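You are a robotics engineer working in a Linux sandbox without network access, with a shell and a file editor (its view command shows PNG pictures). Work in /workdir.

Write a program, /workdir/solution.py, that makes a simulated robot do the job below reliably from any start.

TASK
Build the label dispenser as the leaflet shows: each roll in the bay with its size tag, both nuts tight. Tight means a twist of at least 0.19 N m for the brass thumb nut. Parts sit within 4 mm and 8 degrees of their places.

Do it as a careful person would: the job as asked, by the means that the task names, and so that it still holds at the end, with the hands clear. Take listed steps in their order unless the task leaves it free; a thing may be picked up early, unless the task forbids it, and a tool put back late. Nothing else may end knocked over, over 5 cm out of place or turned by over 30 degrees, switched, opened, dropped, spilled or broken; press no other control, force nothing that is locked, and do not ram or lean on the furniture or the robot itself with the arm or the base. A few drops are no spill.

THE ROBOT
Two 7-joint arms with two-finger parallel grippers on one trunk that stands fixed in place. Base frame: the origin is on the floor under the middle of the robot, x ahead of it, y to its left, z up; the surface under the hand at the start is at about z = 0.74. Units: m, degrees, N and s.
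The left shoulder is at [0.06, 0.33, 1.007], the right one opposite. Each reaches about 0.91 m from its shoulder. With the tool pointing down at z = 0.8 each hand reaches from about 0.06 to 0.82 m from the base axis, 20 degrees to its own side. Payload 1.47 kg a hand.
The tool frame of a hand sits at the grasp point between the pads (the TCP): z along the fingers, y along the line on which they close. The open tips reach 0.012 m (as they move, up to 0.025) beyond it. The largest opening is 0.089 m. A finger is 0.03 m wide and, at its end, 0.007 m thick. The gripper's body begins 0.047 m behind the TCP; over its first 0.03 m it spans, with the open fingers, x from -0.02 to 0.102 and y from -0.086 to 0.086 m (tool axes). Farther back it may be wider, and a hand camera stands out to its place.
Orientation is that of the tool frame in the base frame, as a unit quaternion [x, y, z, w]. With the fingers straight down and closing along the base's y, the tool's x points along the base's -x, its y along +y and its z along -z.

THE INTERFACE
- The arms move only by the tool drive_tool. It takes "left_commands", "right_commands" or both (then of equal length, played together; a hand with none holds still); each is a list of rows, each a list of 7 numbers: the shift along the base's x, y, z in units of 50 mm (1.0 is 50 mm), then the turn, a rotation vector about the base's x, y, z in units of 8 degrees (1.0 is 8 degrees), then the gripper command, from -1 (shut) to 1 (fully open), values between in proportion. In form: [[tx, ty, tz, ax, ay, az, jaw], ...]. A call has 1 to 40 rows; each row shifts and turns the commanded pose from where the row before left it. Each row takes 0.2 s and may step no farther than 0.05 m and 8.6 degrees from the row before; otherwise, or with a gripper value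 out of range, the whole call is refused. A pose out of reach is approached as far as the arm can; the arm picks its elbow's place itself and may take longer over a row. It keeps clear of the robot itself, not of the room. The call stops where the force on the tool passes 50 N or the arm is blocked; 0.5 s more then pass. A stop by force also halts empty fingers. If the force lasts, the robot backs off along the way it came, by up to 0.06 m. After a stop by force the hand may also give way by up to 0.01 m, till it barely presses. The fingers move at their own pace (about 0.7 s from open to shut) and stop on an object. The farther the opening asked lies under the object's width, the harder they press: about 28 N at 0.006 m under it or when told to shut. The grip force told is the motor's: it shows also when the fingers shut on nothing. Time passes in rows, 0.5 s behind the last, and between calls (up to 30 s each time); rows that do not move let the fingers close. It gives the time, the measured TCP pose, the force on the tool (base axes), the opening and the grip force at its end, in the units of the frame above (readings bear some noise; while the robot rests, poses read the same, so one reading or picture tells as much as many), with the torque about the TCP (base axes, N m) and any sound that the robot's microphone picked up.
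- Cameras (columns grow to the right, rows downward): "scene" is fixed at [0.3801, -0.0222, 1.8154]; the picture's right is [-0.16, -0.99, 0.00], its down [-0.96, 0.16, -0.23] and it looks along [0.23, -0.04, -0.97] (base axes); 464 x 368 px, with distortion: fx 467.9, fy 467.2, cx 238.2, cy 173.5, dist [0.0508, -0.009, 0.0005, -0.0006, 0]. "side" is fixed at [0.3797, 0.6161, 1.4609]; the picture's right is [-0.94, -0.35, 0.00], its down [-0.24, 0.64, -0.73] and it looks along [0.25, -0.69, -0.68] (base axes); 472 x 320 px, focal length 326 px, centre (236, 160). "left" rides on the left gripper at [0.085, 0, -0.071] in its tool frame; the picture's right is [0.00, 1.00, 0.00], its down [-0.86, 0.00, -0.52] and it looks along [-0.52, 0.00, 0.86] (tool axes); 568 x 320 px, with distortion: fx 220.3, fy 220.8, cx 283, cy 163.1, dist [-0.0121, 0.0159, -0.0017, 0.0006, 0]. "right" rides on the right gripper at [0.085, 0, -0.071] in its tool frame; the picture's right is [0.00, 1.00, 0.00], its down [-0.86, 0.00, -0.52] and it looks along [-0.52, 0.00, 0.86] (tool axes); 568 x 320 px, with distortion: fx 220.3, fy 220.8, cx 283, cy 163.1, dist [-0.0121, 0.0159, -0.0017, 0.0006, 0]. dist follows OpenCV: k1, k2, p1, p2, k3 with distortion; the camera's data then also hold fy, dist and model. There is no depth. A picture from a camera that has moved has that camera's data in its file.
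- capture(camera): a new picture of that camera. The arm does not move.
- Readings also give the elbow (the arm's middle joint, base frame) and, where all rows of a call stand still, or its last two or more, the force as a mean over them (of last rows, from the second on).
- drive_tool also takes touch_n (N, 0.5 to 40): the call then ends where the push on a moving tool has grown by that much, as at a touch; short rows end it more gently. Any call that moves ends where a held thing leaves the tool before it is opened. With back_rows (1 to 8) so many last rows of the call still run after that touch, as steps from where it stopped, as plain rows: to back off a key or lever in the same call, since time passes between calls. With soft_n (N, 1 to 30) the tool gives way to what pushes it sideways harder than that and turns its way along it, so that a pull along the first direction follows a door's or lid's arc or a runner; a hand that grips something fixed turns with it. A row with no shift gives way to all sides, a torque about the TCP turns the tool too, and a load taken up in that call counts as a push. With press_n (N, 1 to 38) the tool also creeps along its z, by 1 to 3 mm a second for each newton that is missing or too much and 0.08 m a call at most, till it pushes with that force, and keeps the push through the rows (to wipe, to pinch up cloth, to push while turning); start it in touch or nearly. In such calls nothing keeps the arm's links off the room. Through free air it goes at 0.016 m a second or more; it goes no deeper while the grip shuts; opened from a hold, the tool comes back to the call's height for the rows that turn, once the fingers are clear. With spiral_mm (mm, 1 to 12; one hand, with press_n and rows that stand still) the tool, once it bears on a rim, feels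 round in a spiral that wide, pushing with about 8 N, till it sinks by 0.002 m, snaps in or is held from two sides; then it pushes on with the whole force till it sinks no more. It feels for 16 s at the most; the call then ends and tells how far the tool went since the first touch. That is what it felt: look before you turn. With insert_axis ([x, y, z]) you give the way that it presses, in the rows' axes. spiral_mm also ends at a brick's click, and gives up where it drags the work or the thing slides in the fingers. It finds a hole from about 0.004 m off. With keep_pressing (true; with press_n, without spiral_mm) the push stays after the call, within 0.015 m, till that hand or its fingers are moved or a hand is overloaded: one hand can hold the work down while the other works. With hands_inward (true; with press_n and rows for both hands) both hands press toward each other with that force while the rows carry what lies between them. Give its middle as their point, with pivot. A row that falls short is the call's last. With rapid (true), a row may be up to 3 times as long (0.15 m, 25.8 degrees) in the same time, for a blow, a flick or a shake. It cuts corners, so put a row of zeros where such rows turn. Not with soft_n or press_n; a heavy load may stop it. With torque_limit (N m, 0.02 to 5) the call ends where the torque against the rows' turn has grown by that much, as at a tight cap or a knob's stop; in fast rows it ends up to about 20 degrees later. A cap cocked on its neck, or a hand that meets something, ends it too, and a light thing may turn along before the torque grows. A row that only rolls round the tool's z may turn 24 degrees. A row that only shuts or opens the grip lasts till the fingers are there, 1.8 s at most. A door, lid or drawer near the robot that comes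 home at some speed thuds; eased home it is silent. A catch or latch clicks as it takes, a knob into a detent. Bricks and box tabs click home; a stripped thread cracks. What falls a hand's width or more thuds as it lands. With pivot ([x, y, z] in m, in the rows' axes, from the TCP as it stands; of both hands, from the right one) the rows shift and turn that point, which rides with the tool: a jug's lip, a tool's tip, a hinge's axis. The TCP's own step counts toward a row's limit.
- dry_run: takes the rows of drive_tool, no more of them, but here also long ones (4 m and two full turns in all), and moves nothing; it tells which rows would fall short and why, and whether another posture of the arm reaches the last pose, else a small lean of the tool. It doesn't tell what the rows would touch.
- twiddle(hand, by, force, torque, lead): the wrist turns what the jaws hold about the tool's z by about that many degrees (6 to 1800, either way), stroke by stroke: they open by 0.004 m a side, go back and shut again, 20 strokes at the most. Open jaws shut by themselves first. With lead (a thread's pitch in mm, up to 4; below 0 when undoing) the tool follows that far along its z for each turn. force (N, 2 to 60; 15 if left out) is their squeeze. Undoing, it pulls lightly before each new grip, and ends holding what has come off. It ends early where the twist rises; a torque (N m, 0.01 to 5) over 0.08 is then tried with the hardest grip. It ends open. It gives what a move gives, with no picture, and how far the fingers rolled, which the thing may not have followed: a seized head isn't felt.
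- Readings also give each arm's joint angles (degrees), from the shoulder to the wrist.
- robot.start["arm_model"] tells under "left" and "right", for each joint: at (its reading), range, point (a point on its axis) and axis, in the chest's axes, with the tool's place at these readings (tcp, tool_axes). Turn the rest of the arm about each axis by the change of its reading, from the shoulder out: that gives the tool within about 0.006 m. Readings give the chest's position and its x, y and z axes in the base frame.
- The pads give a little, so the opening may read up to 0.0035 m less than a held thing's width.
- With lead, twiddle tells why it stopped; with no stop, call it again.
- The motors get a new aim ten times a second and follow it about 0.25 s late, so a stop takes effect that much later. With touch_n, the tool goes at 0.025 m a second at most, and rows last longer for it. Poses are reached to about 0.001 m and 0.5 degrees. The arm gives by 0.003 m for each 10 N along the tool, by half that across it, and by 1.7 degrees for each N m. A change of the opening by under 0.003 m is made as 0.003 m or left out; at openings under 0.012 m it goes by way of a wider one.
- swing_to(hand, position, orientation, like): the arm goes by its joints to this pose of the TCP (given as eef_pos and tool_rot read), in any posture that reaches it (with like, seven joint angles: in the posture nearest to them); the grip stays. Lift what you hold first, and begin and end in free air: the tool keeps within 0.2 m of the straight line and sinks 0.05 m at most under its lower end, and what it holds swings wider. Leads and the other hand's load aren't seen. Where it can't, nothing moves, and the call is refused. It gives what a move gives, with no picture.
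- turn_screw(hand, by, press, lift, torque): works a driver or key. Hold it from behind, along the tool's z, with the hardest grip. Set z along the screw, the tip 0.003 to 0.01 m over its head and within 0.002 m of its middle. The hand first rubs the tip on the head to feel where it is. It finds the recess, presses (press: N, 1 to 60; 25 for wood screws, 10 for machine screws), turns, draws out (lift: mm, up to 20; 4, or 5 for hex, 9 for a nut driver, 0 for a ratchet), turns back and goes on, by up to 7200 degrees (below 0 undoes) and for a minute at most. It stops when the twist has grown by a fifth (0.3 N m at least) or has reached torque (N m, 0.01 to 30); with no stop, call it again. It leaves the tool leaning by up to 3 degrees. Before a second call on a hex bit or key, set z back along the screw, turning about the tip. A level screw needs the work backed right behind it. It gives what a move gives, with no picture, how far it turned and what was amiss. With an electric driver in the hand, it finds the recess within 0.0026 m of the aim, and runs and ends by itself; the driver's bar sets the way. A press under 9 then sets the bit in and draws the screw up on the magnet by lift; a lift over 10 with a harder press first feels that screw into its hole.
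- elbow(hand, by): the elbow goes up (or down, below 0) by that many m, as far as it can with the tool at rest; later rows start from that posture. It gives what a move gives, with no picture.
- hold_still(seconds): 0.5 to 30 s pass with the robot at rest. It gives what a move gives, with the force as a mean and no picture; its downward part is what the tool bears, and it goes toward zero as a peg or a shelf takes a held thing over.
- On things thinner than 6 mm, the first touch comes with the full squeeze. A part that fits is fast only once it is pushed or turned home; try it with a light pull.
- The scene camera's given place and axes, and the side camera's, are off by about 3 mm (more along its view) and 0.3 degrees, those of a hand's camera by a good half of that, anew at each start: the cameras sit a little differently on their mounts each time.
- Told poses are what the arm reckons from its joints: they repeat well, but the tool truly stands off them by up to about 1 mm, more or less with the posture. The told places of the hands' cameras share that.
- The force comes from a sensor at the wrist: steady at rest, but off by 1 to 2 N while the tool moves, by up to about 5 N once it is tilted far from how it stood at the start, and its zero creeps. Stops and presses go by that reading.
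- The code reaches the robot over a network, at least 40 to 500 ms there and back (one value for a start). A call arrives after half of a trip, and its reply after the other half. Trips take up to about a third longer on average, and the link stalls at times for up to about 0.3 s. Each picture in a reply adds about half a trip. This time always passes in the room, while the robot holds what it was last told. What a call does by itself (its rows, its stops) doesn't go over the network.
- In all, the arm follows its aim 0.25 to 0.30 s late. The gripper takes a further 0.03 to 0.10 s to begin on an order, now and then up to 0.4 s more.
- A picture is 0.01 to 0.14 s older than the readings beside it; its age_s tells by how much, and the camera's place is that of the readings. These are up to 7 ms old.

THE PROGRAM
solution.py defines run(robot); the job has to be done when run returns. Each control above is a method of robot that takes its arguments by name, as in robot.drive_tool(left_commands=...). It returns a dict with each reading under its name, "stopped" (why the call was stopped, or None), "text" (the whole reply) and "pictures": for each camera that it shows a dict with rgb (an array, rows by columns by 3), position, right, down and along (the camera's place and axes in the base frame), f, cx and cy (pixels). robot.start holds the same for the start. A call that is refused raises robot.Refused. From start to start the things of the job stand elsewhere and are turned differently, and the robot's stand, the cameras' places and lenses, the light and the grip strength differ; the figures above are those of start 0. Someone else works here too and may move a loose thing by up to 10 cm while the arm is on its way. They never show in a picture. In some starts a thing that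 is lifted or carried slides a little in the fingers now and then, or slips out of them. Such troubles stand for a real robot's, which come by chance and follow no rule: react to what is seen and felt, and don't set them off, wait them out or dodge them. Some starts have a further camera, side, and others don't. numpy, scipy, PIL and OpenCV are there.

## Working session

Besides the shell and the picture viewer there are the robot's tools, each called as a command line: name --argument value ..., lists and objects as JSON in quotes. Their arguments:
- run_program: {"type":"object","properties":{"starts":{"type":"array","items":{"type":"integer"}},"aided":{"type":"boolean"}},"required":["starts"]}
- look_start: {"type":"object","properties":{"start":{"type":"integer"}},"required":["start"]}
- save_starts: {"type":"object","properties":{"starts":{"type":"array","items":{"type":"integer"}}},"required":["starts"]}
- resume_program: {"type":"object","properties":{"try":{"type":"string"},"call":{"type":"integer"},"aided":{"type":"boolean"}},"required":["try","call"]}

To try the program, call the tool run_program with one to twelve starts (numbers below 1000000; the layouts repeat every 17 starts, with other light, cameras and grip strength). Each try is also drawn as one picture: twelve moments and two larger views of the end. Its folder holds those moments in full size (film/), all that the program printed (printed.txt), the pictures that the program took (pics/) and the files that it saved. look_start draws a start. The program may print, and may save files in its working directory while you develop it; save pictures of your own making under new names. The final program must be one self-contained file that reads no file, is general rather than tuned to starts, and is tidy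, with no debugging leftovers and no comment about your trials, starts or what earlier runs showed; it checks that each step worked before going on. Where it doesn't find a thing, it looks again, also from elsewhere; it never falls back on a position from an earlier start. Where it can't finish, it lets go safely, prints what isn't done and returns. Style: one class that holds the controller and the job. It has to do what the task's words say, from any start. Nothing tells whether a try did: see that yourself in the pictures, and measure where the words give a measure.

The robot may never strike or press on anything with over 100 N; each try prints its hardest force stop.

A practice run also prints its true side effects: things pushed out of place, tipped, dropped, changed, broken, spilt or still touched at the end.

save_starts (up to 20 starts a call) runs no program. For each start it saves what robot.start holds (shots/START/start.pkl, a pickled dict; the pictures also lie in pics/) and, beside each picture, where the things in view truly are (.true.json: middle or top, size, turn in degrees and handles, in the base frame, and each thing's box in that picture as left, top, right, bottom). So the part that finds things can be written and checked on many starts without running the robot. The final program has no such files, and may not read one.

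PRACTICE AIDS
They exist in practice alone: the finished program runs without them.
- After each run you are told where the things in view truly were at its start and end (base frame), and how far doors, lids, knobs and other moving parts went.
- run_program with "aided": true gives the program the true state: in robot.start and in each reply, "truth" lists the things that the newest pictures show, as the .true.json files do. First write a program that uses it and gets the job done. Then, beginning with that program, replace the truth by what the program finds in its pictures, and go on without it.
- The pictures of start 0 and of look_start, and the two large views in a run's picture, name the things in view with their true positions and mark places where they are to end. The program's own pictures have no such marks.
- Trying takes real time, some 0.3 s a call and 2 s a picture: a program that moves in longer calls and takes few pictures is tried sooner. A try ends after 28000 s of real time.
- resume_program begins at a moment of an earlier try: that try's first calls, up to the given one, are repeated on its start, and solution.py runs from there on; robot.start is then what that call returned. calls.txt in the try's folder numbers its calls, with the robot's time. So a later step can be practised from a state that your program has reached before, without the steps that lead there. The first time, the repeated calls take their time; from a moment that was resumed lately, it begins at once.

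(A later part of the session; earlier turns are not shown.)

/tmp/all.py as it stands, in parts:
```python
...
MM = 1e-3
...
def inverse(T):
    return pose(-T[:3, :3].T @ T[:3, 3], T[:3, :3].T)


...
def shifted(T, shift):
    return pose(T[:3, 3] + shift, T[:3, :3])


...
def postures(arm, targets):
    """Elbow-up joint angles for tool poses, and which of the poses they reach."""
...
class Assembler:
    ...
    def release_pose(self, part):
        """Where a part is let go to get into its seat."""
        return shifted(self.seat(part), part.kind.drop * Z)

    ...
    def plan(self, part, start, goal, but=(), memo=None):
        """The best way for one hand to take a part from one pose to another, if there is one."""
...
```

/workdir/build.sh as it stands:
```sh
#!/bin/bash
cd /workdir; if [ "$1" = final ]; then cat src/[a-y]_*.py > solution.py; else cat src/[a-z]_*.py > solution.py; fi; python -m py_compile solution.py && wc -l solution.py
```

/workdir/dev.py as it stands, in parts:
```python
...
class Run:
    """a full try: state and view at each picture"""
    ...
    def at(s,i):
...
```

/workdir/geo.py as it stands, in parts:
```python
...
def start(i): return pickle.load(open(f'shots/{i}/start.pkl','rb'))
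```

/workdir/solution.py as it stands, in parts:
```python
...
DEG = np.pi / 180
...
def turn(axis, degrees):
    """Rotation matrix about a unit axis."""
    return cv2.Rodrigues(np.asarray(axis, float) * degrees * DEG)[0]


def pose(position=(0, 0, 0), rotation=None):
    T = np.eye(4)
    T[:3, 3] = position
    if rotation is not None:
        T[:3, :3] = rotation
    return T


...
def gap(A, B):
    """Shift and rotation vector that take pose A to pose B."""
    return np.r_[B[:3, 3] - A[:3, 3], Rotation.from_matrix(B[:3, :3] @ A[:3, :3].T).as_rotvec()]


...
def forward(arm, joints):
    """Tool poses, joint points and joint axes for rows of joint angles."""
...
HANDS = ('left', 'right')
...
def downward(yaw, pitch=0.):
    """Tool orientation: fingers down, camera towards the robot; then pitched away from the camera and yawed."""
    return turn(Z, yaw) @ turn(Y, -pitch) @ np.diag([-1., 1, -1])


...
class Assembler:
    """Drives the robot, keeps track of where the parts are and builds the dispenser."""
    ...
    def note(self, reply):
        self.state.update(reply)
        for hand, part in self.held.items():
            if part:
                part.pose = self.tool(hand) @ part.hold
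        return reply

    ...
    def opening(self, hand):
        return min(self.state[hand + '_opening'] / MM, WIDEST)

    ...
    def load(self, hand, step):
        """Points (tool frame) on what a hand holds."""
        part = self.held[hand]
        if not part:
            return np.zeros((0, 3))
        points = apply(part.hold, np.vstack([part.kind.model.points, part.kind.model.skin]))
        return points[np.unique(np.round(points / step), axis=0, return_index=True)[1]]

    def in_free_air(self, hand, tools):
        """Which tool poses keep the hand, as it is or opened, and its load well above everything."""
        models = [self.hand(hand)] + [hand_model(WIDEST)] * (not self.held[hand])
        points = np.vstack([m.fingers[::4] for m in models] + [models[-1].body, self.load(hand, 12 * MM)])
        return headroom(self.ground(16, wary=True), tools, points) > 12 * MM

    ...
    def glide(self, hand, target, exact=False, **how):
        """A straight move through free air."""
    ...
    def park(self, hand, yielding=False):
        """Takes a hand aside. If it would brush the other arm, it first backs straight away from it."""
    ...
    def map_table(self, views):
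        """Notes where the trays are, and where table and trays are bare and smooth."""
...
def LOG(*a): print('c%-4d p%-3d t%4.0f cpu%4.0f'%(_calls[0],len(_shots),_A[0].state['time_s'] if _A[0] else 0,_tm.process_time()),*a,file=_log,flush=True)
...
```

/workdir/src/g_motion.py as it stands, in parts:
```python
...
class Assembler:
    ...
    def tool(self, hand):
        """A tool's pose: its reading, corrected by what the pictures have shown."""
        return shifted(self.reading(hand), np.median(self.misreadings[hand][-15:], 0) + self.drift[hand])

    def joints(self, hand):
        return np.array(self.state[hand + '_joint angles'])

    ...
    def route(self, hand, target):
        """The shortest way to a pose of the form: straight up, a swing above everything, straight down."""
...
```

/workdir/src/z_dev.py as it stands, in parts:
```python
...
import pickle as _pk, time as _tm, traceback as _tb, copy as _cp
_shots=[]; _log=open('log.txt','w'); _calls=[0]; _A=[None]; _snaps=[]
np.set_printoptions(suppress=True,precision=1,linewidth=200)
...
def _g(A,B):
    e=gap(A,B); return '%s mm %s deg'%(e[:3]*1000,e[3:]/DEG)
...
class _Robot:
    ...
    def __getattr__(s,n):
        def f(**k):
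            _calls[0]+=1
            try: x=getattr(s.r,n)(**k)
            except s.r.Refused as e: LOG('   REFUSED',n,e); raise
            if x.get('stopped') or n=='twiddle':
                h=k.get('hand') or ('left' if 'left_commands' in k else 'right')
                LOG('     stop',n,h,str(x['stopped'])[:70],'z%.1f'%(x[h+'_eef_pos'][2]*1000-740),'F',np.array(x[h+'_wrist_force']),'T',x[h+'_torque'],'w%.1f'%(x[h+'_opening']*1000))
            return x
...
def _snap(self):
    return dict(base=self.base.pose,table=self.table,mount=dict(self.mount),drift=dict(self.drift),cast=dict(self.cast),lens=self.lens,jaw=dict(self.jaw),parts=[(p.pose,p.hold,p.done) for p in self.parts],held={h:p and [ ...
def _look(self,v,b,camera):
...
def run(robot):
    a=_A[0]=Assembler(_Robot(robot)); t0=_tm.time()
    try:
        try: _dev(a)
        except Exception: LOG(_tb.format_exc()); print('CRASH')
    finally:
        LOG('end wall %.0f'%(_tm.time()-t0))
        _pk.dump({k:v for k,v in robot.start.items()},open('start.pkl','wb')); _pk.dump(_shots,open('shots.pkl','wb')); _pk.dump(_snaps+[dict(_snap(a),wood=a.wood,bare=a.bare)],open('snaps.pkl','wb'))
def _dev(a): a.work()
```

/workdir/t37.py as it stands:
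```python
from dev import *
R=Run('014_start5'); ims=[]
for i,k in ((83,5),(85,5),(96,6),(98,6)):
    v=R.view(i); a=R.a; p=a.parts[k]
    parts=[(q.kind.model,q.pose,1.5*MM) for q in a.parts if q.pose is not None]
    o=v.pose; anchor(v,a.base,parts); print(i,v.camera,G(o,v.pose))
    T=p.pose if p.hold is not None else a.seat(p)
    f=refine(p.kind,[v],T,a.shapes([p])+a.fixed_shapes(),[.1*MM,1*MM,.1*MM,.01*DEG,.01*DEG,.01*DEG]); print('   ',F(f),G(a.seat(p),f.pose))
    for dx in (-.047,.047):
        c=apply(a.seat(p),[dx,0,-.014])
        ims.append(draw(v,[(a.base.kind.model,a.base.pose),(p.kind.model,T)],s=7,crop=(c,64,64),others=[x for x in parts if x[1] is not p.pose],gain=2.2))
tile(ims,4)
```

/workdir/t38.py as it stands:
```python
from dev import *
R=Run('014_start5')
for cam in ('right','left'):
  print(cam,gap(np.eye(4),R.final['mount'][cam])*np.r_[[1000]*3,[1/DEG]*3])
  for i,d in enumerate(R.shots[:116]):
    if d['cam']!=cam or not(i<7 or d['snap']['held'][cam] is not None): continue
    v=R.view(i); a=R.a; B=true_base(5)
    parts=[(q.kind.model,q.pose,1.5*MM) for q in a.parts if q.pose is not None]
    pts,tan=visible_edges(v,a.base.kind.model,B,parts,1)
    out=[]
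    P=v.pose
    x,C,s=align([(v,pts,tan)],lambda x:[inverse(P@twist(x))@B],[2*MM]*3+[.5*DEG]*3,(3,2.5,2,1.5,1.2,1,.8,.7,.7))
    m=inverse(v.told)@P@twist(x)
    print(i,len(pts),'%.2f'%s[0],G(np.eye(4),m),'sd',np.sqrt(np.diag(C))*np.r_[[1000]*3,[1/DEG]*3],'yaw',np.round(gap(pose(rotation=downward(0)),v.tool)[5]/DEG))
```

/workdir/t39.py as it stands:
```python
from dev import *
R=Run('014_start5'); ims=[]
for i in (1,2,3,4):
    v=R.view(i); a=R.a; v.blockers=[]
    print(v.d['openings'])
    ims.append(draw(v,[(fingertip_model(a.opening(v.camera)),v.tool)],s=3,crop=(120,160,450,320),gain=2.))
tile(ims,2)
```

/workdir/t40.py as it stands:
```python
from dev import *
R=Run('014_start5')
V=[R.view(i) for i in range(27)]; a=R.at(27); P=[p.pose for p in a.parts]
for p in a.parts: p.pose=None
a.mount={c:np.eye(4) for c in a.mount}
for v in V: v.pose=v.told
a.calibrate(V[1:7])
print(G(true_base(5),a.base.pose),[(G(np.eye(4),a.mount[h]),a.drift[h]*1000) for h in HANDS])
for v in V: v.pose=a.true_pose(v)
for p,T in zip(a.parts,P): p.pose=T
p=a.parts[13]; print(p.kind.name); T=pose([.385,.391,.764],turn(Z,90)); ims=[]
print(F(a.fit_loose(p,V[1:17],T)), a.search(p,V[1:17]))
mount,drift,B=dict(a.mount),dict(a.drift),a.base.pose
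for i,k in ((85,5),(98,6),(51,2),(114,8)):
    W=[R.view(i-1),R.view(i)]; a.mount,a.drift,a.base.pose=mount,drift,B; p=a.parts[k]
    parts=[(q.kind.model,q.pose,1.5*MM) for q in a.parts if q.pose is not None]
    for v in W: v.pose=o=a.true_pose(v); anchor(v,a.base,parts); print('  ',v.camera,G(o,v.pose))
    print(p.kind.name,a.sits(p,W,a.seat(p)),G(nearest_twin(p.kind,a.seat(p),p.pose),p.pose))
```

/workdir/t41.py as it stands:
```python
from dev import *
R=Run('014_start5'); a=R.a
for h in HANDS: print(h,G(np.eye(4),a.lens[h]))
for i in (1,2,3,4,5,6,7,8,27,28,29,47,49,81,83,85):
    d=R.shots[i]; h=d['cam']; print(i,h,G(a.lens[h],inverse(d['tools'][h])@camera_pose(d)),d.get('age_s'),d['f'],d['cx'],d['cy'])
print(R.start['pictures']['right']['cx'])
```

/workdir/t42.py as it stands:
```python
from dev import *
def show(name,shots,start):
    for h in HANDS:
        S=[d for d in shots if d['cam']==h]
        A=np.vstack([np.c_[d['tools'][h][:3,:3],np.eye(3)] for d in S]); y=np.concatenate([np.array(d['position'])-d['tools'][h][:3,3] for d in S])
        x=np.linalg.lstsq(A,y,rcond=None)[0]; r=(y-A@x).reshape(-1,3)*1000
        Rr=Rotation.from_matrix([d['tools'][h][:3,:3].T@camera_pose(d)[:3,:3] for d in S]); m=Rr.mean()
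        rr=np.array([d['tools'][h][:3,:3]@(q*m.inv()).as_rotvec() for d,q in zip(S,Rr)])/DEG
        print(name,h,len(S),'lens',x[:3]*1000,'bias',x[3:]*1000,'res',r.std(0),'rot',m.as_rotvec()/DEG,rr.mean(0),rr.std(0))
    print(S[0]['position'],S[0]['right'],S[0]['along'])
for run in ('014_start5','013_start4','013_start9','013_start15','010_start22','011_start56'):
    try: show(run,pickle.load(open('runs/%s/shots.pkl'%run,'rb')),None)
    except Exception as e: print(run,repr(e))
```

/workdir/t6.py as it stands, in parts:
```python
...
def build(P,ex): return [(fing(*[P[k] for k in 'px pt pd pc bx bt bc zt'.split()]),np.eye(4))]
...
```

```bash
cd /workdir && sed -n 60,135p runs/015_start15/log.txt | cut -c1-220; ls runs/015_start15; ls -la t36.py t37.py t38.py t39.py t40.py t41.py t42.py
```

```text
c309  p77  t 482 cpu  97   locate red strip e0.78 c0.99 s1.4 [ 360.8 -100.5  758.3] axis [-0.1 -0.  10. ] moved 3.1
c309  p77  t 482 cpu  97   plan red strip right 0.2 tilt 0/0 30 30 
c317  p78  t 494 cpu  97   picked w18.1 hover e0.96 c0.99 s0.4 [ 0.1 -0.1  0. ] mm [ 0. -0. -0.] deg
c324  p80  t 504 cpu  98   hold 1.3 [ 0.1  0.5 -0.8] mm [ 0.  -0.1 -0.1] deg
c334  p82  t 516 cpu  99   sits True e0.93 c0.99 s1.1 [-0.4 -0.1  1.4] mm [0.1 0.3 0.1] deg
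c334  p82  t 516 cpu  99 ===== 9 nut
c338  p84  t 521 cpu 101   locate nut e0.82 c0.91 s1.4 [540.9 335.3 752.7] axis [-1.   9.9 -0. ] moved 1.3
c338  p84  t 521 cpu 129   plan nut left 0.9 tilt 0/0 38 38 ASIDE [470.  108.  760.2]
c348  p85  t 566 cpu 129      stop drive_tool left stopped in row 4 (left hand): the held thing left the tool; the comman z51.6 F [-0.3  0.5 -0.3] T [-0.09, -0.06, -0.01] w0.0
c348  p85  t 567 cpu 129   SETBACK <run_path>.Setback: stopped in row 4 (left hand): the held thing left the tool; the commanded pose is now the measured one | e0.78 c0.85 s0.7
c351  p85  t 572 cpu 129 ===== 9 nut
c359  p87  t 580 cpu 132   locate nut e0.72 c0.81 s1.4 [542.9 335.6 752.5] axis [-0.9 10.  -0. ] moved 12.9
c359  p87  t 580 cpu 157   plan nut left 0.9 tilt 0/0 38 38 ASIDE [470.  108.  760.2]
c368  p88  t 624 cpu 157   picked w25.2 hover e0.83 c0.90 s0.7 [-0.2 -0.1 -0.1] mm [ 0.   0.  -0.2] deg
c372  p88  t 631 cpu 158      stop drive_tool left stopped in row 37 (left hand): the force on the tool changed by as muc z45.1 F [-0.6  0.4  0.3] T [-0.05, -0.08, -0.01] w25.2
c372  p88  t 639 cpu 158    lower short 13.1 F [-0.6  0.4  0.3]
c380  p90  t 650 cpu 160   locate nut e0.80 c0.94 s1.3 [470.6 108.9 760.4] axis [-10.    0.3  -0.4] moved 1.7
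c380  p90  t 650 cpu 175   plan nut left 3.4 tilt 30/59 38 38 
c388  p91  t 681 cpu 175   picked w25.9 hover e0.89 c0.81 s0.6 [-0.   0.1  0.4] mm [-0.  -0.   1.1] deg
c390  p91  t 683 cpu 176    REFUSED swing_to it found no way there; nothing moved
c392  p91  t 684 cpu 176      stop drive_tool left stopped in row 36 (left hand): the force on the tool changed by as muc z39.1 F [0.2 0.2 0.2] T [-0.06, -0.04, -0.04] w25.9
c392  p91  t 692 cpu 176    lower short 11.9 F [0.2 0.2 0.2]
c394  p91  t 695 cpu 176   SETBACK <run_path>.Setback: it found no way there; nothing moved | e0.89 c0.81 s0.6
c395  p91  t 697 cpu 176 ===== 9 nut
c402  p93  t 704 cpu 178   locate nut e0.84 c0.93 s1.0 [471.5 108.5 760. ] axis [-10.    0.2  -0.5] moved 1.5
c402  p93  t 704 cpu 193   plan nut left 3.4 tilt 30/59 38 38 
c413  p94  t 739 cpu 194   picked w25.9 hover e0.88 c0.79 s0.6 [0.1 0.2 0.6] mm [-0.  -0.   0.6] deg
c415  p94  t 741 cpu 194    REFUSED swing_to it found no way there; nothing moved
c417  p94  t 742 cpu 194      stop drive_tool left stopped in row 37 (left hand): the force on the tool changed by as muc z38.1 F [-0.7  0.4 -0.2] T [-0.05, -0.08, -0.02] w25.9
c417  p94  t 750 cpu 194    lower short 12.1 F [-0.7  0.4 -0.2]
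c419  p94  t 753 cpu 194   SETBACK <run_path>.Setback: it found no way there; nothing moved | e0.88 c0.79 s0.6
c420  p94  t 755 cpu 194 ===== 9 nut
c427  p96  t 762 cpu 196   locate nut e0.87 c0.94 s1.1 [472.6 107.6 760.2] axis [-10.    0.3  -0.1] moved 1.1
c427  p96  t 762 cpu 211   plan nut left 3.4 tilt 30/59 38 38 
c438  p97  t 798 cpu 212   picked w25.9 hover e0.89 c0.79 s0.6 [0.2 0.1 0.5] mm [-0.  -0.   0.4] deg
c440  p97  t 799 cpu 212    REFUSED swing_to it found no way there; nothing moved
c442  p97  t 800 cpu 212      stop drive_tool left stopped in row 37 (left hand): the force on the tool changed by as muc z38.6 F [-0.6  1.  -0.1] T [-0.1, -0.11, -0.06] w25.9
c442  p97  t 808 cpu 212    lower short 11.8 F [-0.6  1.  -0.1]
c444  p97  t 811 cpu 212   SETBACK <run_path>.Setback: it found no way there; nothing moved | e0.89 c0.79 s0.6
c445  p97  t 814 cpu 212 ===== 9 nut
c452  p99  t 820 cpu 215   locate nut e0.85 c0.93 s1.0 [474.  107.7 759.9] axis [-10.    0.4  -0.1] moved 1.2
c452  p99  t 820 cpu 230   plan nut left 3.4 tilt 30/59 38 38 
c461  p100 t 854 cpu 230   picked w25.9 hover e0.89 c0.79 s0.6 [ 0.  -0.2  0.3] mm [-0.  -0.   0.9] deg
c463  p100 t 856 cpu 230    REFUSED swing_to it found no way there; nothing moved
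c465  p100 t 856 cpu 230      stop drive_tool left stopped in row 36 (left hand): the force on the tool changed by as muc z38.2 F [-0.4  0.1  0. ] T [-0.05, -0.05, -0.03] w25.9
c465  p100 t 864 cpu 230    lower short 11.7 F [-0.4  0.1  0. ]
c467  p100 t 868 cpu 230   SETBACK <run_path>.Setback: it found no way there; nothing moved | e0.89 c0.79 s0.6
c468  p100 t 870 cpu 230 ===== 9 nut
c475  p102 t 877 cpu 233   locate nut e0.86 c0.94 s1.0 [476.2 107.4 760. ] axis [-10.    0.3  -0.1] moved 1.3
c475  p102 t 877 cpu 248   plan nut left 3.4 tilt 30/59 38 38 
c486  p103 t 913 cpu 249   picked w25.9 hover e0.90 c0.81 s0.6 [ 0.2 -0.1  0.1] mm [-0.  -0.   0.2] deg
c488  p103 t 914 cpu 249    REFUSED swing_to it found no way there; nothing moved
c490  p103 t 915 cpu 249      stop drive_tool left stopped in row 37 (left hand): the force on the tool changed by as muc z37.1 F [-0.7  0.4  0.3] T [-0.04, -0.05, -0.03] w25.9
c490  p103 t 923 cpu 249    lower short 12.1 F [-0.7  0.4  0.3]
c492  p103 t 927 cpu 249   SETBACK <run_path>.Setback: it found no way there; nothing moved | e0.90 c0.81 s0.6
c493  p103 t 929 cpu 249 ===== 9 nut
c500  p105 t 936 cpu 251   locate nut e0.87 c0.94 s1.1 [475.2 107.4 760.1] axis [-10.    0.3   0.1] moved 1.3
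c500  p105 t 936 cpu 265   plan nut left 3.4 tilt 29/59 38 38 
c511  p106 t 969 cpu 265   picked w25.9 hover e0.90 c0.79 s0.6 [ 0.1 -0.1  0.4] mm [-0.  -0.   0.4] deg
c513  p106 t 971 cpu 265    REFUSED swing_to it found no way there; nothing moved
c515  p106 t 972 cpu 265      stop drive_tool left stopped in row 36 (left hand): the force on the tool changed by as muc z39.3 F [-0.5  0.4 -0.3] T [-0.07, -0.06, -0.04] w25.9
c515  p106 t 979 cpu 265    lower short 12.2 F [-0.5  0.4 -0.3]
c517  p106 t 983 cpu 265   SETBACK <run_path>.Setback: it found no way there; nothing moved | e0.90 c0.79 s0.6
c518  p106 t 985 cpu 265 ===== 9 nut
c525  p108 t 992 cpu 267   locate nut e0.87 c0.95 s1.1 [476.4 107.5 760. ] axis [-10.    0.3  -0. ] moved 1.1
c525  p108 t 992 cpu 281   plan nut left 3.4 tilt 30/59 38 38 
c534  p109 t1023 cpu 281   picked w25.9 hover e0.88 c0.80 s0.6 [ 0.1 -0.2  0. ] mm [-0.  -0.   0.2] deg
c536  p109 t1024 cpu 281    REFUSED swing_to it found no way there; nothing moved
c538  p109 t1025 cpu 281      stop drive_tool left stopped in row 36 (left hand): the force on the tool changed by as muc z37.5 F [-0.5  0.4  0.2] T [-0.05, -0.05, -0.03] w25.9
c538  p109 t1033 cpu 281    lower short 12.2 F [-0.5  0.4  0.2]
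c540  p109 t1037 cpu 281   SETBACK <run_path>.Setback: it found no way there; nothing moved | e0.88 c0.80 s0.6
c544  p109 t1043 cpu 281 end wall 1186
calls.txt
film
film.png
log.txt
pics
printed.txt
shots.pkl
snaps.pkl
solution.py
start.pkl
-rw-r--r-- 1 agent agent 581 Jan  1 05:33 t36.py
-rw-r--r-- 1 agent agent 698 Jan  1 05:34 t37.py
-rw-r--r-- 1 agent agent 771 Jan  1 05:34 t38.py
-rw-r--r-- 1 agent agent 250 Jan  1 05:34 t39.py
-rw-r--r-- 1 agent agent 981 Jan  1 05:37 t40.py
-rw-r--r-- 1 agent agent 317 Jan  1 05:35 t41.py
-rw-r--r-- 1 agent agent 924 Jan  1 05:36 t42.py
```

```bash
cd /workdir && sed -n 380,395p runs/015_start15/calls.txt | cut -c1-400; cat t40.py t42.py
```

```text
380 650.0 s capture
381 668.8 s swing_to
382 670.2 s drive_tool
383 670.3 s capture
384 671.7 s drive_tool
385 676.5 s drive_tool
386 678.1 s drive_tool
387 679.2 s drive_tool
388 681.3 s drive_tool
389 682.8 s drive_tool
390 683.9 s swing_to
391 691.8 s drive_tool
392 693.0 s drive_tool
393 695.1 s drive_tool
394 697.1 s drive_tool
395 698.3 s drive_tool
from dev import *
R=Run('014_start5')
V=[R.view(i) for i in range(27)]; a=R.at(27); P=[p.pose for p in a.parts]
for p in a.parts: p.pose=None
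a.mount={c:np.eye(4) for c in a.mount}
for v in V: v.pose=v.told
a.calibrate(V[1:7])
print(G(true_base(5),a.base.pose),[(G(np.eye(4),a.mount[h]),a.drift[h]*1000) for h in HANDS])
for v in V: v.pose=a.true_pose(v)
for p,T in zip(a.parts,P): p.pose=T
p=a.parts[13]; print(p.kind.name); T=pose([.385,.391,.764],turn(Z,90)); ims=[]
print(F(a.fit_loose(p,V[1:17],T)), a.search(p,V[1:17]))
mount,drift,B=dict(a.mount),dict(a.drift),a.base.pose
for i,k in ((85,5),(98,6),(51,2),(114,8)):
    W=[R.view(i-1),R.view(i)]; a.mount,a.drift,a.base.pose=mount,drift,B; p=a.parts[k]
    parts=[(q.kind.model,q.pose,1.5*MM) for q in a.parts if q.pose is not None]
    for v in W: v.pose=o=a.true_pose(v); anchor(v,a.base,parts); print('  ',v.camera,G(o,v.pose))
    print(p.kind.name,a.sits(p,W,a.seat(p)),G(nearest_twin(p.kind,a.seat(p),p.pose),p.pose))
from dev import *
def show(name,shots,start):
    for h in HANDS:
        S=[d for d in shots if d['cam']==h]
        A=np.vstack([np.c_[d['tools'][h][:3,:3],np.eye(3)] for d in S]); y=np.concatenate([np.array(d['position'])-d['tools'][h][:3,3] for d in S])
        x=np.linalg.lstsq(A,y,rcond=None)[0]; r=(y-A@x).reshape(-1,3)*1000
        Rr=Rotation.from_matrix([d['tools'][h][:3,:3].T@camera_pose(d)[:3,:3] for d in S]); m=Rr.mean()
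        rr=np.array([d['tools'][h][:3,:3]@(q*m.inv()).as_rotvec() for d,q in zip(S,Rr)])/DEG
        print(name,h,len(S),'lens',x[:3]*1000,'bias',x[3:]*1000,'res',r.std(0),'rot',m.as_rotvec()/DEG,rr.mean(0),rr.std(0))
    print(S[0]['position'],S[0]['right'],S[0]['along'])
for run in ('014_start5','013_start4','013_start9','013_start15','010_start22','011_start56'):
    try: show(run,pickle.load(open('runs/%s/shots.pkl'%run,'rb')),None)
    except Exception as e: print(run,repr(e))
```

```bash
cd /workdir && export OMP_NUM_THREADS=1 OPENBLAS_NUM_THREADS=1 && cat > t43.py <<'E'
from dev import *
R=Run('015_start15')
a=R.at(89); a.boards[:]=0
a.wood,a.bare=R.final['wood'],R.final['bare']
trays = cv2.morphologyEx(a.wood, cv2.MORPH_OPEN, np.ones((2, 2)));trays = cv2.morphologyEx(trays, cv2.MORPH_CLOSE, np.ones((5, 5)))
a.boards = np.kron(trays, np.full((4, 4), 8 * MM, np.float32))
a=R.at(90); p=a.parts[9]
t=time.time(); m=a.plan(p,p.pose,a.release_pose(p)); print(time.time()-t,m.cost,m.hand)
print(m.start@m.grip,'\n',m.goal@m.grip,'\n',m.grip)
print(a.joints('left'),a.joints('right'),a.tool('right')[:3,3])
print(postures(a.arms['left'],[m.start@m.grip,m.goal@m.grip]))
print(a.arms['left'].limits)
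T=m.start@m.grip
a.state['left_eef_pos']=T[:3,3]+.03*Z; a.state['left_tool_rot']=Rotation.from_matrix(T[:3,:3]).as_quat(); a.state['left_joint angles']=postures(a.arms['left'],shifted(T,.03*Z))[0][0]
a.held['left']=p; p.hold=inverse(m.grip)
w=a.route('left',shifted(m.goal,.014*Z)@m.grip); print(w)
E
python t43.py
```

```text
4.557962894439697 3.3676338466589217 left
[[-0.87  0.03  0.5   0.46]
 [ 0.02  1.   -0.01  0.11]
 [-0.5   0.   -0.87  0.78]
 [ 0.    0.    0.    1.  ]] 
 [[ 0.35 -0.71  0.61  0.43]
 [-0.35 -0.71 -0.61  0.05]
 [ 0.87  0.   -0.5   0.8 ]
 [ 0.    0.    0.    1.  ]] 
 [[-0.5   0.   -0.87  0.02]
 [ 0.    1.    0.    0.  ]
 [ 0.87  0.   -0.5   0.01]
 [ 0.    0.    0.    1.  ]]
[ 16.8  -2.2  11.2 147.1 -58.7  14.6 -98.5] [-34.7 -21.   -0.2 134.    0.1  67.1 -95.1] [ 0.36 -0.54  0.99]
(array([[ 26.16,  13.21,   0.  , 140.15, -94.94,  12.03, -63.38],
       [ 28.56,  37.92,   0.  , 155.75, -14.84, -73.16,  -4.01]]), array([ True,  True]))
[[-167.  167.]
 [-108.  110.]
 [-167.  167.]
 [  42.  173.]
 [-167.  167.]
 [ -87.  170.]
 [-167.  167.]]
namespace(up=array([[-0.87,  0.03,  0.5 ,  0.46],
       [ 0.02,  1.  , -0.01,  0.11],
       [-0.5 ,  0.  , -0.87,  0.89],
       [ 0.  ,  0.  ,  0.  ,  1.  ]]), over=array([[ 0.35, -0.71,  0.61,  0.43],
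       [-0.35, -0.71, -0.61,  0.05],
       [ 0.87,  0.  , -0.5 ,  0.93],
       [ 0.  ,  0.  ,  0.  ,  1.  ]]), joints=array([ 24.88,   0.72,   0.  , 164.08, -24.53, -45.91,   7.23]), down=np.True_, crowded=np.False_)
```

```bash
cd /workdir && ./build.sh && cat >> solution.py <<'E'
def _dev(a):
    for h in HANDS: a.park(h)
    h='left'; arm=a.arms[h]; r=a.robot.r
    def go(j,tag):
        T=forward(arm,np.array([j],float))[0][0]
        try:
            x=r.swing_to(hand=h,position=T[:3,3].tolist(),like=list(map(float,j)),orientation=Rotation.from_matrix(T[:3,:3]).as_quat().tolist()); a.note(x)
            LOG(tag,'ok',np.array(j),'->',a.joints(h)-j,x['stopped']); return True
        except r.Refused as e:
            LOG(tag,'REFUSED',np.array(j),'from',a.joints(h),T[:3,3]*1000,e)
            er=gap(a.tool(h),T); n=8
            try: LOG('      ',r.dry_run(**{h+'_commands':[[*map(float,er/n/np.repeat([.05,8*DEG],3)),1.]]*n})['text'][:400].replace('\n',' | '))
            except r.Refused as e: LOG('   dry',e)
            return False
    T=pose([.46,.11,.89],turn(Y,0)@downward(0,0)); T[:3,:3]=Rotation.from_matrix([[-.87,.03,.5],[.02,1,-.01],[-.5,0,-.87]]).as_matrix()
    j0=postures(arm,T)[0][0]; j1=np.array([24.88,0.72,0.,164.08,-24.53,-45.91,7.23])
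    go(j0,'start'); go((j0+j1)/2,'mid'); go(j1,'end'); go(j0,'back')
    for f in (.2,.4,.6,.8,1): go(j0+(j1-j0)*f,'f%.1f'%f)
    rng=np.random.default_rng(1); n=0
    while n<70:
        T=pose([rng.uniform(.33,.72),rng.uniform(-.15,.5),rng.uniform(.9,1.)],downward(rng.uniform(0,360),rng.uniform(-66,32)))
        j,ok=postures(arm,T)
        if not ok[0]: continue
        start=a.joints(h); legs=int(np.abs(j[0]-start)[:6].max()/60)+1
        path=np.linspace(start,j[0],40)
        if not a.in_free_air(h,forward(arm,path)[0]).all() or (forward(arm,path)[0][:,2,3]<.89).any(): continue
        n+=1
        for k,q in enumerate(np.linspace(start,j[0],legs+1)[1:]):
            if not go(q,'r%d.%d/%d'%(n,k+1,legs)): break
E
python -m py_compile solution.py
```

```text
1927 solution.py
```

run_program --starts '[15]'

```text
start 15: the program ran to its end; ended at 292 s after 111 calls; force stops 0; side effects: dispenser leaflet is still touched; picture: runs/016_start15/film.png
truly, at the start (base frame, m): dispenser base middle [0.5, -0.1, 0.762], turned -90.0 degrees; notched cheek middle [0.385, -0.3, 0.775], turned -90.0 degrees; notched cheek middle [0.385, -0.345, 0.775], turned -90.0 degrees; roll divider middle [0.535, -0.3, 0.775], turned -90.0 degrees; roll divider middle [0.535, -0.345, 0.775], turned -90.0 degrees; roll divider middle [0.535, -0.39, 0.775], turned -90.0 degrees; bed roller middle [0.46, -0.445, 0.764], turned 0.0 degrees; bed roller middle [0.46, -0.495, 0.764], turned 0.0 degrees; small size roll middle [0.473, 0.272, 0.78], turned 78.0 degrees; small size tag middle [0.385, 0.163, 0.764], turned -90.0 degrees; medium size roll middle [0.575, 0.14, 0.786], turned -90.0 degrees; medium size tag middle [0.385, 0.291, 0.764],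 turned -90.0 degrees; large size roll middle [0.31, 0.333, 0.782], turned -80.0 degrees; large size tag middle [0.385, 0.099, 0.764], turned -90.0 degrees; extra large size roll middle [0.575, 0.25, 0.782], turned -90.0 degrees; extra large size tag middle [0.385, 0.227, 0.764], turned -90.0 degrees
truly, at the end (base frame, m): dispenser base middle [0.5, -0.1, 0.762], turned -90.0 degrees; notched cheek middle [0.382, -0.304, 0.775], turned -90.0 degrees; notched cheek middle [0.382, -0.349, 0.775], turned -90.0 degrees; roll divider middle [0.532, -0.304, 0.775], turned -90.0 degrees; roll divider middle [0.532, -0.35, 0.775], turned -90.0 degrees; roll divider middle [0.532, -0.395, 0.775], turned -90.0 degrees; bed roller middle [0.457, -0.448, 0.764], turned 0.0 degrees; bed roller middle [0.457, -0.498, 0.764], turned 0.0 degrees; small size roll middle [0.473, 0.272, 0.78], turned 78.0 degrees; small size tag middle [0.385, 0.163, 0.764], turned -90.0 degrees; medium size roll middle [0.575, 0.14, 0.786], turned -90.0 degrees; medium size tag middle [0.385, 0.291, 0.764], turned -90.0 degrees; large size roll middle [0.31, 0.333, 0.782], turned -80.0 degrees; large size tag middle [0.385, 0.099, 0.764], turned -90.0 degrees; extra large size roll middle [0.575, 0.25, 0.782], turned -90.0 degrees; extra large size tag middle [0.385, 0.227, 0.764], turned -90.0 degrees
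```

```bash
cd /workdir && cut -c18-330 runs/016_start15/log.txt | grep -v ' ok ' | head -40; echo; cut -c18-200 runs/016_start15/log.txt | head -14; grep -c ' ok ' runs/016_start15/log.txt
```

```text
cpu   5 end wall 191

cpu   3 start ok [  29.5   -7.1    0.   147.3  -46.9   18.7 -109.9] -> [-1.9  0.   2.   0.   0.1  0.1 -0.2] None
cpu   3 mid ok [ 27.2  -3.2   0.  155.7 -35.7 -13.6 -51.3] -> [ 2.7 -0.2 -2.4  0.2  1.4  0.4 -1.1] None
cpu   3 end ok [ 24.9   0.7   0.  164.1 -24.5 -45.9   7.2] -> [ 6.1  0.1 -5.8  0.1  0.7 -0.3 -0.2] None
cpu   3 back ok [  29.5   -7.1    0.   147.3  -46.9   18.7 -109.9] -> [ 3.2 -0.1 -3.3 -0.1 -0.2  0.2 -0.3] None
cpu   3 f0.2 ok [ 28.5  -5.6   0.  150.6 -42.5   5.8 -86.5] -> [ 2.2  0.1 -2.3 -0.  -0.7 -0.2  0.6] None
cpu   3 f0.4 ok [ 27.6  -4.    0.  154.  -38.   -7.2 -63.1] -> [ 0.6 -0.2 -0.2  0.1  2.   0.4 -1.6] None
cpu   3 f0.6 ok [ 26.7  -2.4   0.  157.4 -33.5 -20.1 -39.6] -> [ 5.1 -0.2 -4.5  0.4  2.2  0.1 -1.8] None
cpu   3 f0.8 ok [ 25.8  -0.9   0.  160.7 -29.  -33.  -16.2] -> [ 6.1 -0.  -6.5 -0.2 -0.9  0.2  0.5] None
cpu   3 f1.0 ok [ 24.9   0.7   0.  164.1 -24.5 -45.9   7.2] -> [ 6.4 -0.1 -6.4  0.1  0.2  0.  -0. ] None
cpu   3 r1.1/2 ok [ 30.6   9.   -3.2 136.  -22.8  -7.8 -66.9] -> [-1.6  0.1  0.2 -0.9 -8.4  0.5  7. ] None
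cpu   3 r1.2/2 ok [  29.8   17.3    0.   107.7  -21.3   30.4 -141. ] -> [ 0.5  0.1 -0.5 -0.1  0.2  0.  -0.2] None
cpu   3 r2.1/1 ok [ 22.7  17.5   0.  105.4 -34.7  57.2 -80.2] -> [ 0.9  0.1 -1.  -0.2  0.4  0.1 -0.3] None
cpu   3 r3.1/1 ok [ 42.   35.9   0.   66.8  -3.7  82.  142.3] -> [ 0.9  0.  -1.3  0.1  0.7 -0.2 -0.4] None
cpu   3 r4.1/2 ok [ 39.7  37.2  -0.7  75.1 -46.2  50.3 121.3] -> [ 0.8 -0.  -1.1  0.   0.8 -0.3 -0.2] None
106
```

View /workdir/runs/016_start15/film.png

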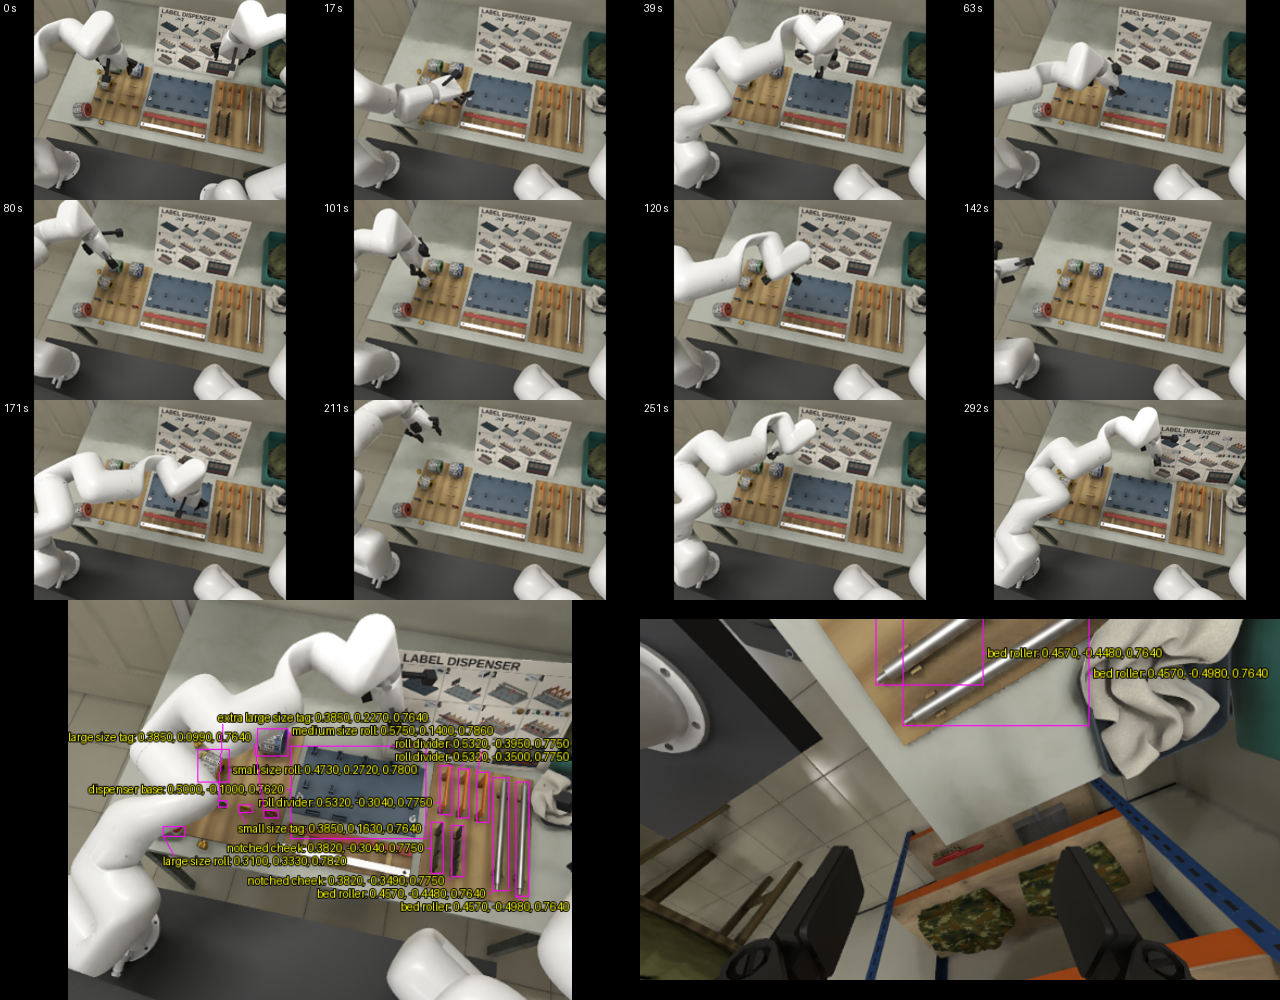

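```bash
cd /workdir && cat > mkresume.py <<'E'
"""usage: mkresume.py RUN (part index | pNN picture index) [extra dev file]; builds solution.py for resume_program"""
import sys,pickle,base64,zlib,glob,subprocess,re,numpy as np
run=glob.glob('runs/%s*'%sys.argv[1])[0]; w=sys.argv[2]
start=pickle.load(open(run+'/start.pkl','rb')); snaps=pickle.load(open(run+'/snaps.pkl','rb'))
for p in start['pictures'].values(): p['rgb']=None
if w[0]=='p':
    d=pickle.load(open(run+'/shots.pkl','rb'))[int(w[1:])]; snap=dict(snaps[-1],**d['snap']); snap['call']=d['snap']['call']
else:
    snap=[s for s in snaps if [x[2] for x in s['parts']].count(True)==int(w)][0]
refused=sum(1 for l in open(run+'/log.txt') if 'REFUSED' in l and int(l.split()[0][1:])<=snap['call'])
subprocess.run('./build.sh')
blob=base64.b64encode(zlib.compress(pickle.dumps((start,snap)))).decode()
with open('solution.py','a') as f:
    f.write('\n_RESUME=%r\n'%blob)
    if len(sys.argv)>3: f.write(open(sys.argv[3]).read())
print(run,'call',snap['call']-refused)
E
python - <<'E'
import re
s=open('/workdir/src/z_dev.py').read()
s=s.replace("""    a=_A[0]=Assembler(_Robot(robot)); t0=_tm.time()
""","""    r=_Robot(robot); t0=_tm.time()
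    if _RESUME:
        import base64,zlib
        r.start,n=_pk.loads(zlib.decompress(base64.b64decode(_RESUME)))
    a=_A[0]=Assembler(r)
    if _RESUME:
        a.base.pose,a.table,a.mount,a.drift,a.cast,a.jaw,a.wood,a.bare=(n[k] for k in 'base table mount drift cast jaw wood bare'.split())
        a.misreadings=n.get('misreadings',a.misreadings)
        for p,x in zip(a.parts,n['parts']): p.pose,p.hold,p.done=x
        a.held={h:None if k is None else a.parts[k] for h,k in n['held'].items()}
        a.map_table([]); a.survey=lambda: None; _calls[0]=n['call']
        a.note(r.hold_still(seconds=.5))
""")
s=s.replace("for k,v in robot.start.items()","for k,v in r.start.items()")
s=s.replace("_shots=[];","_RESUME=None; _shots=[];")
s=s.replace("call=_calls[0])","call=_calls[0],misreadings={h:v[-15:] for h,v in self.misreadings.items()})")
s=s.replace("except s.r.Refused as e: LOG('   REFUSED',n,e); raise","except s.r.Refused as e: LOG('   REFUSED',n,e,k.get('position'),k.get('like'),'from',k.get('hand') and _A[0].joints(k['hand'])); raise")
open('/workdir/src/z_dev.py','w').write(s)
E
cat > /tmp/probe.py <<'E'
def _dev(a):
    h='left'; arm=a.arms[h]; r=a.robot.r; p=a.parts[9]
    LOG('at',a.tool(h)[:3,3]*1000,a.joints(h),a.opening(h))
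    m=a.plan(p,p.pose,a.release_pose(p)); a.held[h]=p; p.hold=inverse(m.grip)
    def go(j,tag,T=None):
        T=forward(arm,np.array([j],float))[0][0] if T is None else T
        try:
            x=r.swing_to(hand=h,position=T[:3,3].tolist(),like=list(map(float,j)),orientation=Rotation.from_matrix(T[:3,:3]).as_quat().tolist()); a.note(x)
            LOG(tag,'ok',np.array(j),'->',a.joints(h)-j,x['stopped']); return True
        except r.Refused as e:
            LOG(tag,'REFUSED',np.array(j),'from',a.joints(h),T[:3,3]*1000,e)
            er=gap(a.tool(h),T); n=8
            try: LOG('      ',r.dry_run(**{h+'_commands':[[*map(float,er/n/np.repeat([.05,8*DEG],3)),-1.]]*n})['text'][:400].replace('\n',' | '))
            except r.Refused as e: LOG('   dry',e)
            return False
    w=a.route(h,shifted(m.goal,.014*Z)@m.grip); LOG(w)
    j0=a.joints(h); T0=a.tool(h)
    for f in (.5,1,.75,.25,.1):
        if go(j0+(w.joints-j0)*f,'f%.2f'%f): go(j0,'back')
    a.glide(h,shifted(a.tool(h),.04*Z)); j0=a.joints(h)
    for f in (.5,1):
        if go(j0+(w.joints-j0)*f,'high f%.2f'%f): go(j0,'back')
    go(w.joints,'end')
    a.glide(h,shifted(m.goal,.03*Z)@m.grip); LOG('down',a.joints(h),_g(a.tool(h),shifted(m.goal,.03*Z)@m.grip))
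E
python mkresume.py 015_start15 p90 /tmp/probe.py
```

```text
1938 solution.py
runs/015_start15 call 383
```

resume_program --try "015_start15" --call 389

```text
start 15: the program ran to its end; ended at 713 s after 18 calls; force stops 0; side effects: none; picture: runs/017_start15/film.png
truly, at the start (base frame, m): dispenser base middle [0.5, -0.1, 0.762], turned -90.0 degrees; notched cheek middle [0.385, -0.3, 0.775], turned -90.0 degrees; notched cheek middle [0.385, -0.345, 0.775], turned -90.0 degrees; roll divider middle [0.535, -0.3, 0.775], turned -90.0 degrees; roll divider middle [0.535, -0.345, 0.775], turned -90.0 degrees; roll divider middle [0.535, -0.39, 0.775], turned -90.0 degrees; bed roller middle [0.46, -0.445, 0.764], turned 0.0 degrees; bed roller middle [0.46, -0.495, 0.764], turned 0.0 degrees; small size roll middle [0.473, 0.272, 0.78], turned 78.0 degrees; small size tag middle [0.385, 0.163, 0.764], turned -90.0 degrees; medium size roll middle [0.575, 0.14, 0.786], turned -90.0 degrees; medium size tag middle [0.385, 0.291, 0.764], turned -90.0 degrees; large size roll middle [0.31, 0.333, 0.782], turned -80.0 degrees; large size tag middle [0.385, 0.099, 0.764], turned -90.0 degrees; extra large size roll middle [0.575, 0.25, 0.782], turned -90.0 degrees; extra large size tag middle [0.385, 0.227, 0.764], turned -90.0 degrees
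truly, at the end (base frame, m): dispenser base middle [0.5, -0.1, 0.762], turned -90.0 degrees; notched cheek middle [0.532, 0.034, 0.775], turned -90.0 degrees; notched cheek middle [0.534, -0.234, 0.775], turned -90.0 degrees; roll divider middle [0.533, -0.033, 0.775], turned -90.0 degrees; roll divider middle [0.533, -0.167, 0.775], turned -90.0 degrees; roll divider middle [0.534, -0.1, 0.775], turned -90.0 degrees; bed roller middle [0.557, -0.099, 0.77], turned 90.0 degrees; bed roller middle [0.509, -0.1, 0.77], turned 90.0 degrees; small size roll middle [0.473, 0.272, 0.78], turned 78.0 degrees; small size tag middle [0.385, 0.163, 0.764], turned -90.0 degrees; medium size roll middle [0.575, 0.14, 0.786], turned -90.0 degrees; medium size tag middle [0.385, 0.291, 0.764], turned -90.0 degrees; large size roll middle [0.31, 0.333, 0.782], turned -80.0 degrees; large size tag middle [0.385, 0.099, 0.764], turned -90.0 degrees; extra large size roll middle [0.575, 0.25, 0.782], turned -90.0 degrees; extra large size tag middle [0.385, 0.227, 0.764], turned -90.0 degrees
```

```bash
cd /workdir && cut -c1-420 runs/017_start15/log.txt
```

```text
c384  p0   t 686 cpu   3 at [456.9 109.8 888.9] [  18.5   -7.6   11.6  147.8  -44.5   18.3 -110.3] 25.9
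c384  p0   t 686 cpu   8 namespace(up=None, over=array([[ 0.4, -0.7,  0.6,  0.4],
       [-0.4, -0.7, -0.6,  0.1],
       [ 0.9,  0. , -0.5,  0.9],
       [ 0. ,  0. ,  0. ,  1. ]]), joints=array([ 24.9,   0.7,   0. , 164.1, -24.5, -45.9,   7.2]), down=np.True_, crowded=np.False_)
c384  p0   t 686 cpu   8 f0.50 REFUSED [ 21.7  -3.4   5.8 155.9 -34.5 -13.8 -51.5] from [  18.5   -7.6   11.6  147.8  -44.5   18.3 -110.3] [434.5  51.5 888. ] it found no way there; nothing moved
c384  p0   t 686 cpu   8        every row is in reach
c384  p0   t 686 cpu   8 f1.00 REFUSED [ 24.9   0.7   0.  164.1 -24.5 -45.9   7.2] from [  18.5   -7.6   11.6  147.8  -44.5   18.3 -110.3] [431.1  52.7 930.9] it found no way there; nothing moved
c384  p0   t 686 cpu   8        every row is in reach
c384  p0   t 686 cpu   8 f0.75 REFUSED [ 23.3  -1.4   2.9 160.  -29.5 -29.9 -22.2] from [  18.5   -7.6   11.6  147.8  -44.5   18.3 -110.3] [431.3  44.1 905.9] it found no way there; nothing moved
c384  p0   t 686 cpu   8        every row is in reach
c384  p0   t 693 cpu   8 f0.25 ok [ 20.1  -5.5   8.7 151.9 -39.5   2.2 -80.9] -> [-4.3  0.   4.4  0.   0.8 -0.3 -0.1] None
c384  p0   t 694 cpu   8 back ok [  18.5   -7.6   11.6  147.8  -44.5   18.3 -110.3] -> [ 0.3  0.1 -0.3 -0.1 -0.5  0.3  0.4] None
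c384  p0   t 695 cpu   8 f0.10 ok [ 19.1  -6.8  10.4 149.4 -42.5  11.9 -98.5] -> [-1.3 -0.   1.2  0.1 -0.5 -0.4  0.5] None
c384  p0   t 696 cpu   8 back ok [  18.5   -7.6   11.6  147.8  -44.5   18.3 -110.3] -> [ 0.5  0.2 -0.5 -0.2  0.1  0.2  0. ] None
c385  p0   t 700 cpu   8 high f0.50 ok [ 23.9  -6.3   4.5 155.3 -28.8 -10.8 -56.6] -> [ 2.6 -0.  -1.3  0.5  5.8 -0.1 -5. ] None
c385  p0   t 702 cpu   8 back ok [  22.9  -13.3    9.1  146.6  -33.    24.3 -120.5] -> [ 3.   0.2 -2.9 -0.2 -1.3  0.5  1.1] None
c385  p0   t 705 cpu   8 high f1.00 ok [ 24.9   0.7   0.  164.1 -24.5 -45.9   7.2] -> [ 1.3  0.1 -1.6  0.  -0.3 -0.2 -0. ] None
c385  p0   t 708 cpu   8 back ok [  22.9  -13.3    9.1  146.6  -33.    24.3 -120.5] -> [ 2.   0.2 -2.1 -0.3 -0.7  0.4  0.3] None
c385  p0   t 712 cpu   8 end ok [ 24.9   0.7   0.  164.1 -24.5 -45.9   7.2] -> [ 6.5 -0.2 -6.8 -0.1 -0.7  0.4  0.4] None
c386  p0   t 713 cpu   8 down [ 32.7  30.7  -4.4 158.6 -15.8 -69.8  -0.6] [ 0.1 -0.5  1.2] mm [0.2 0.4 0. ] deg
c386  p0   t 713 cpu   8 end wall 31
```

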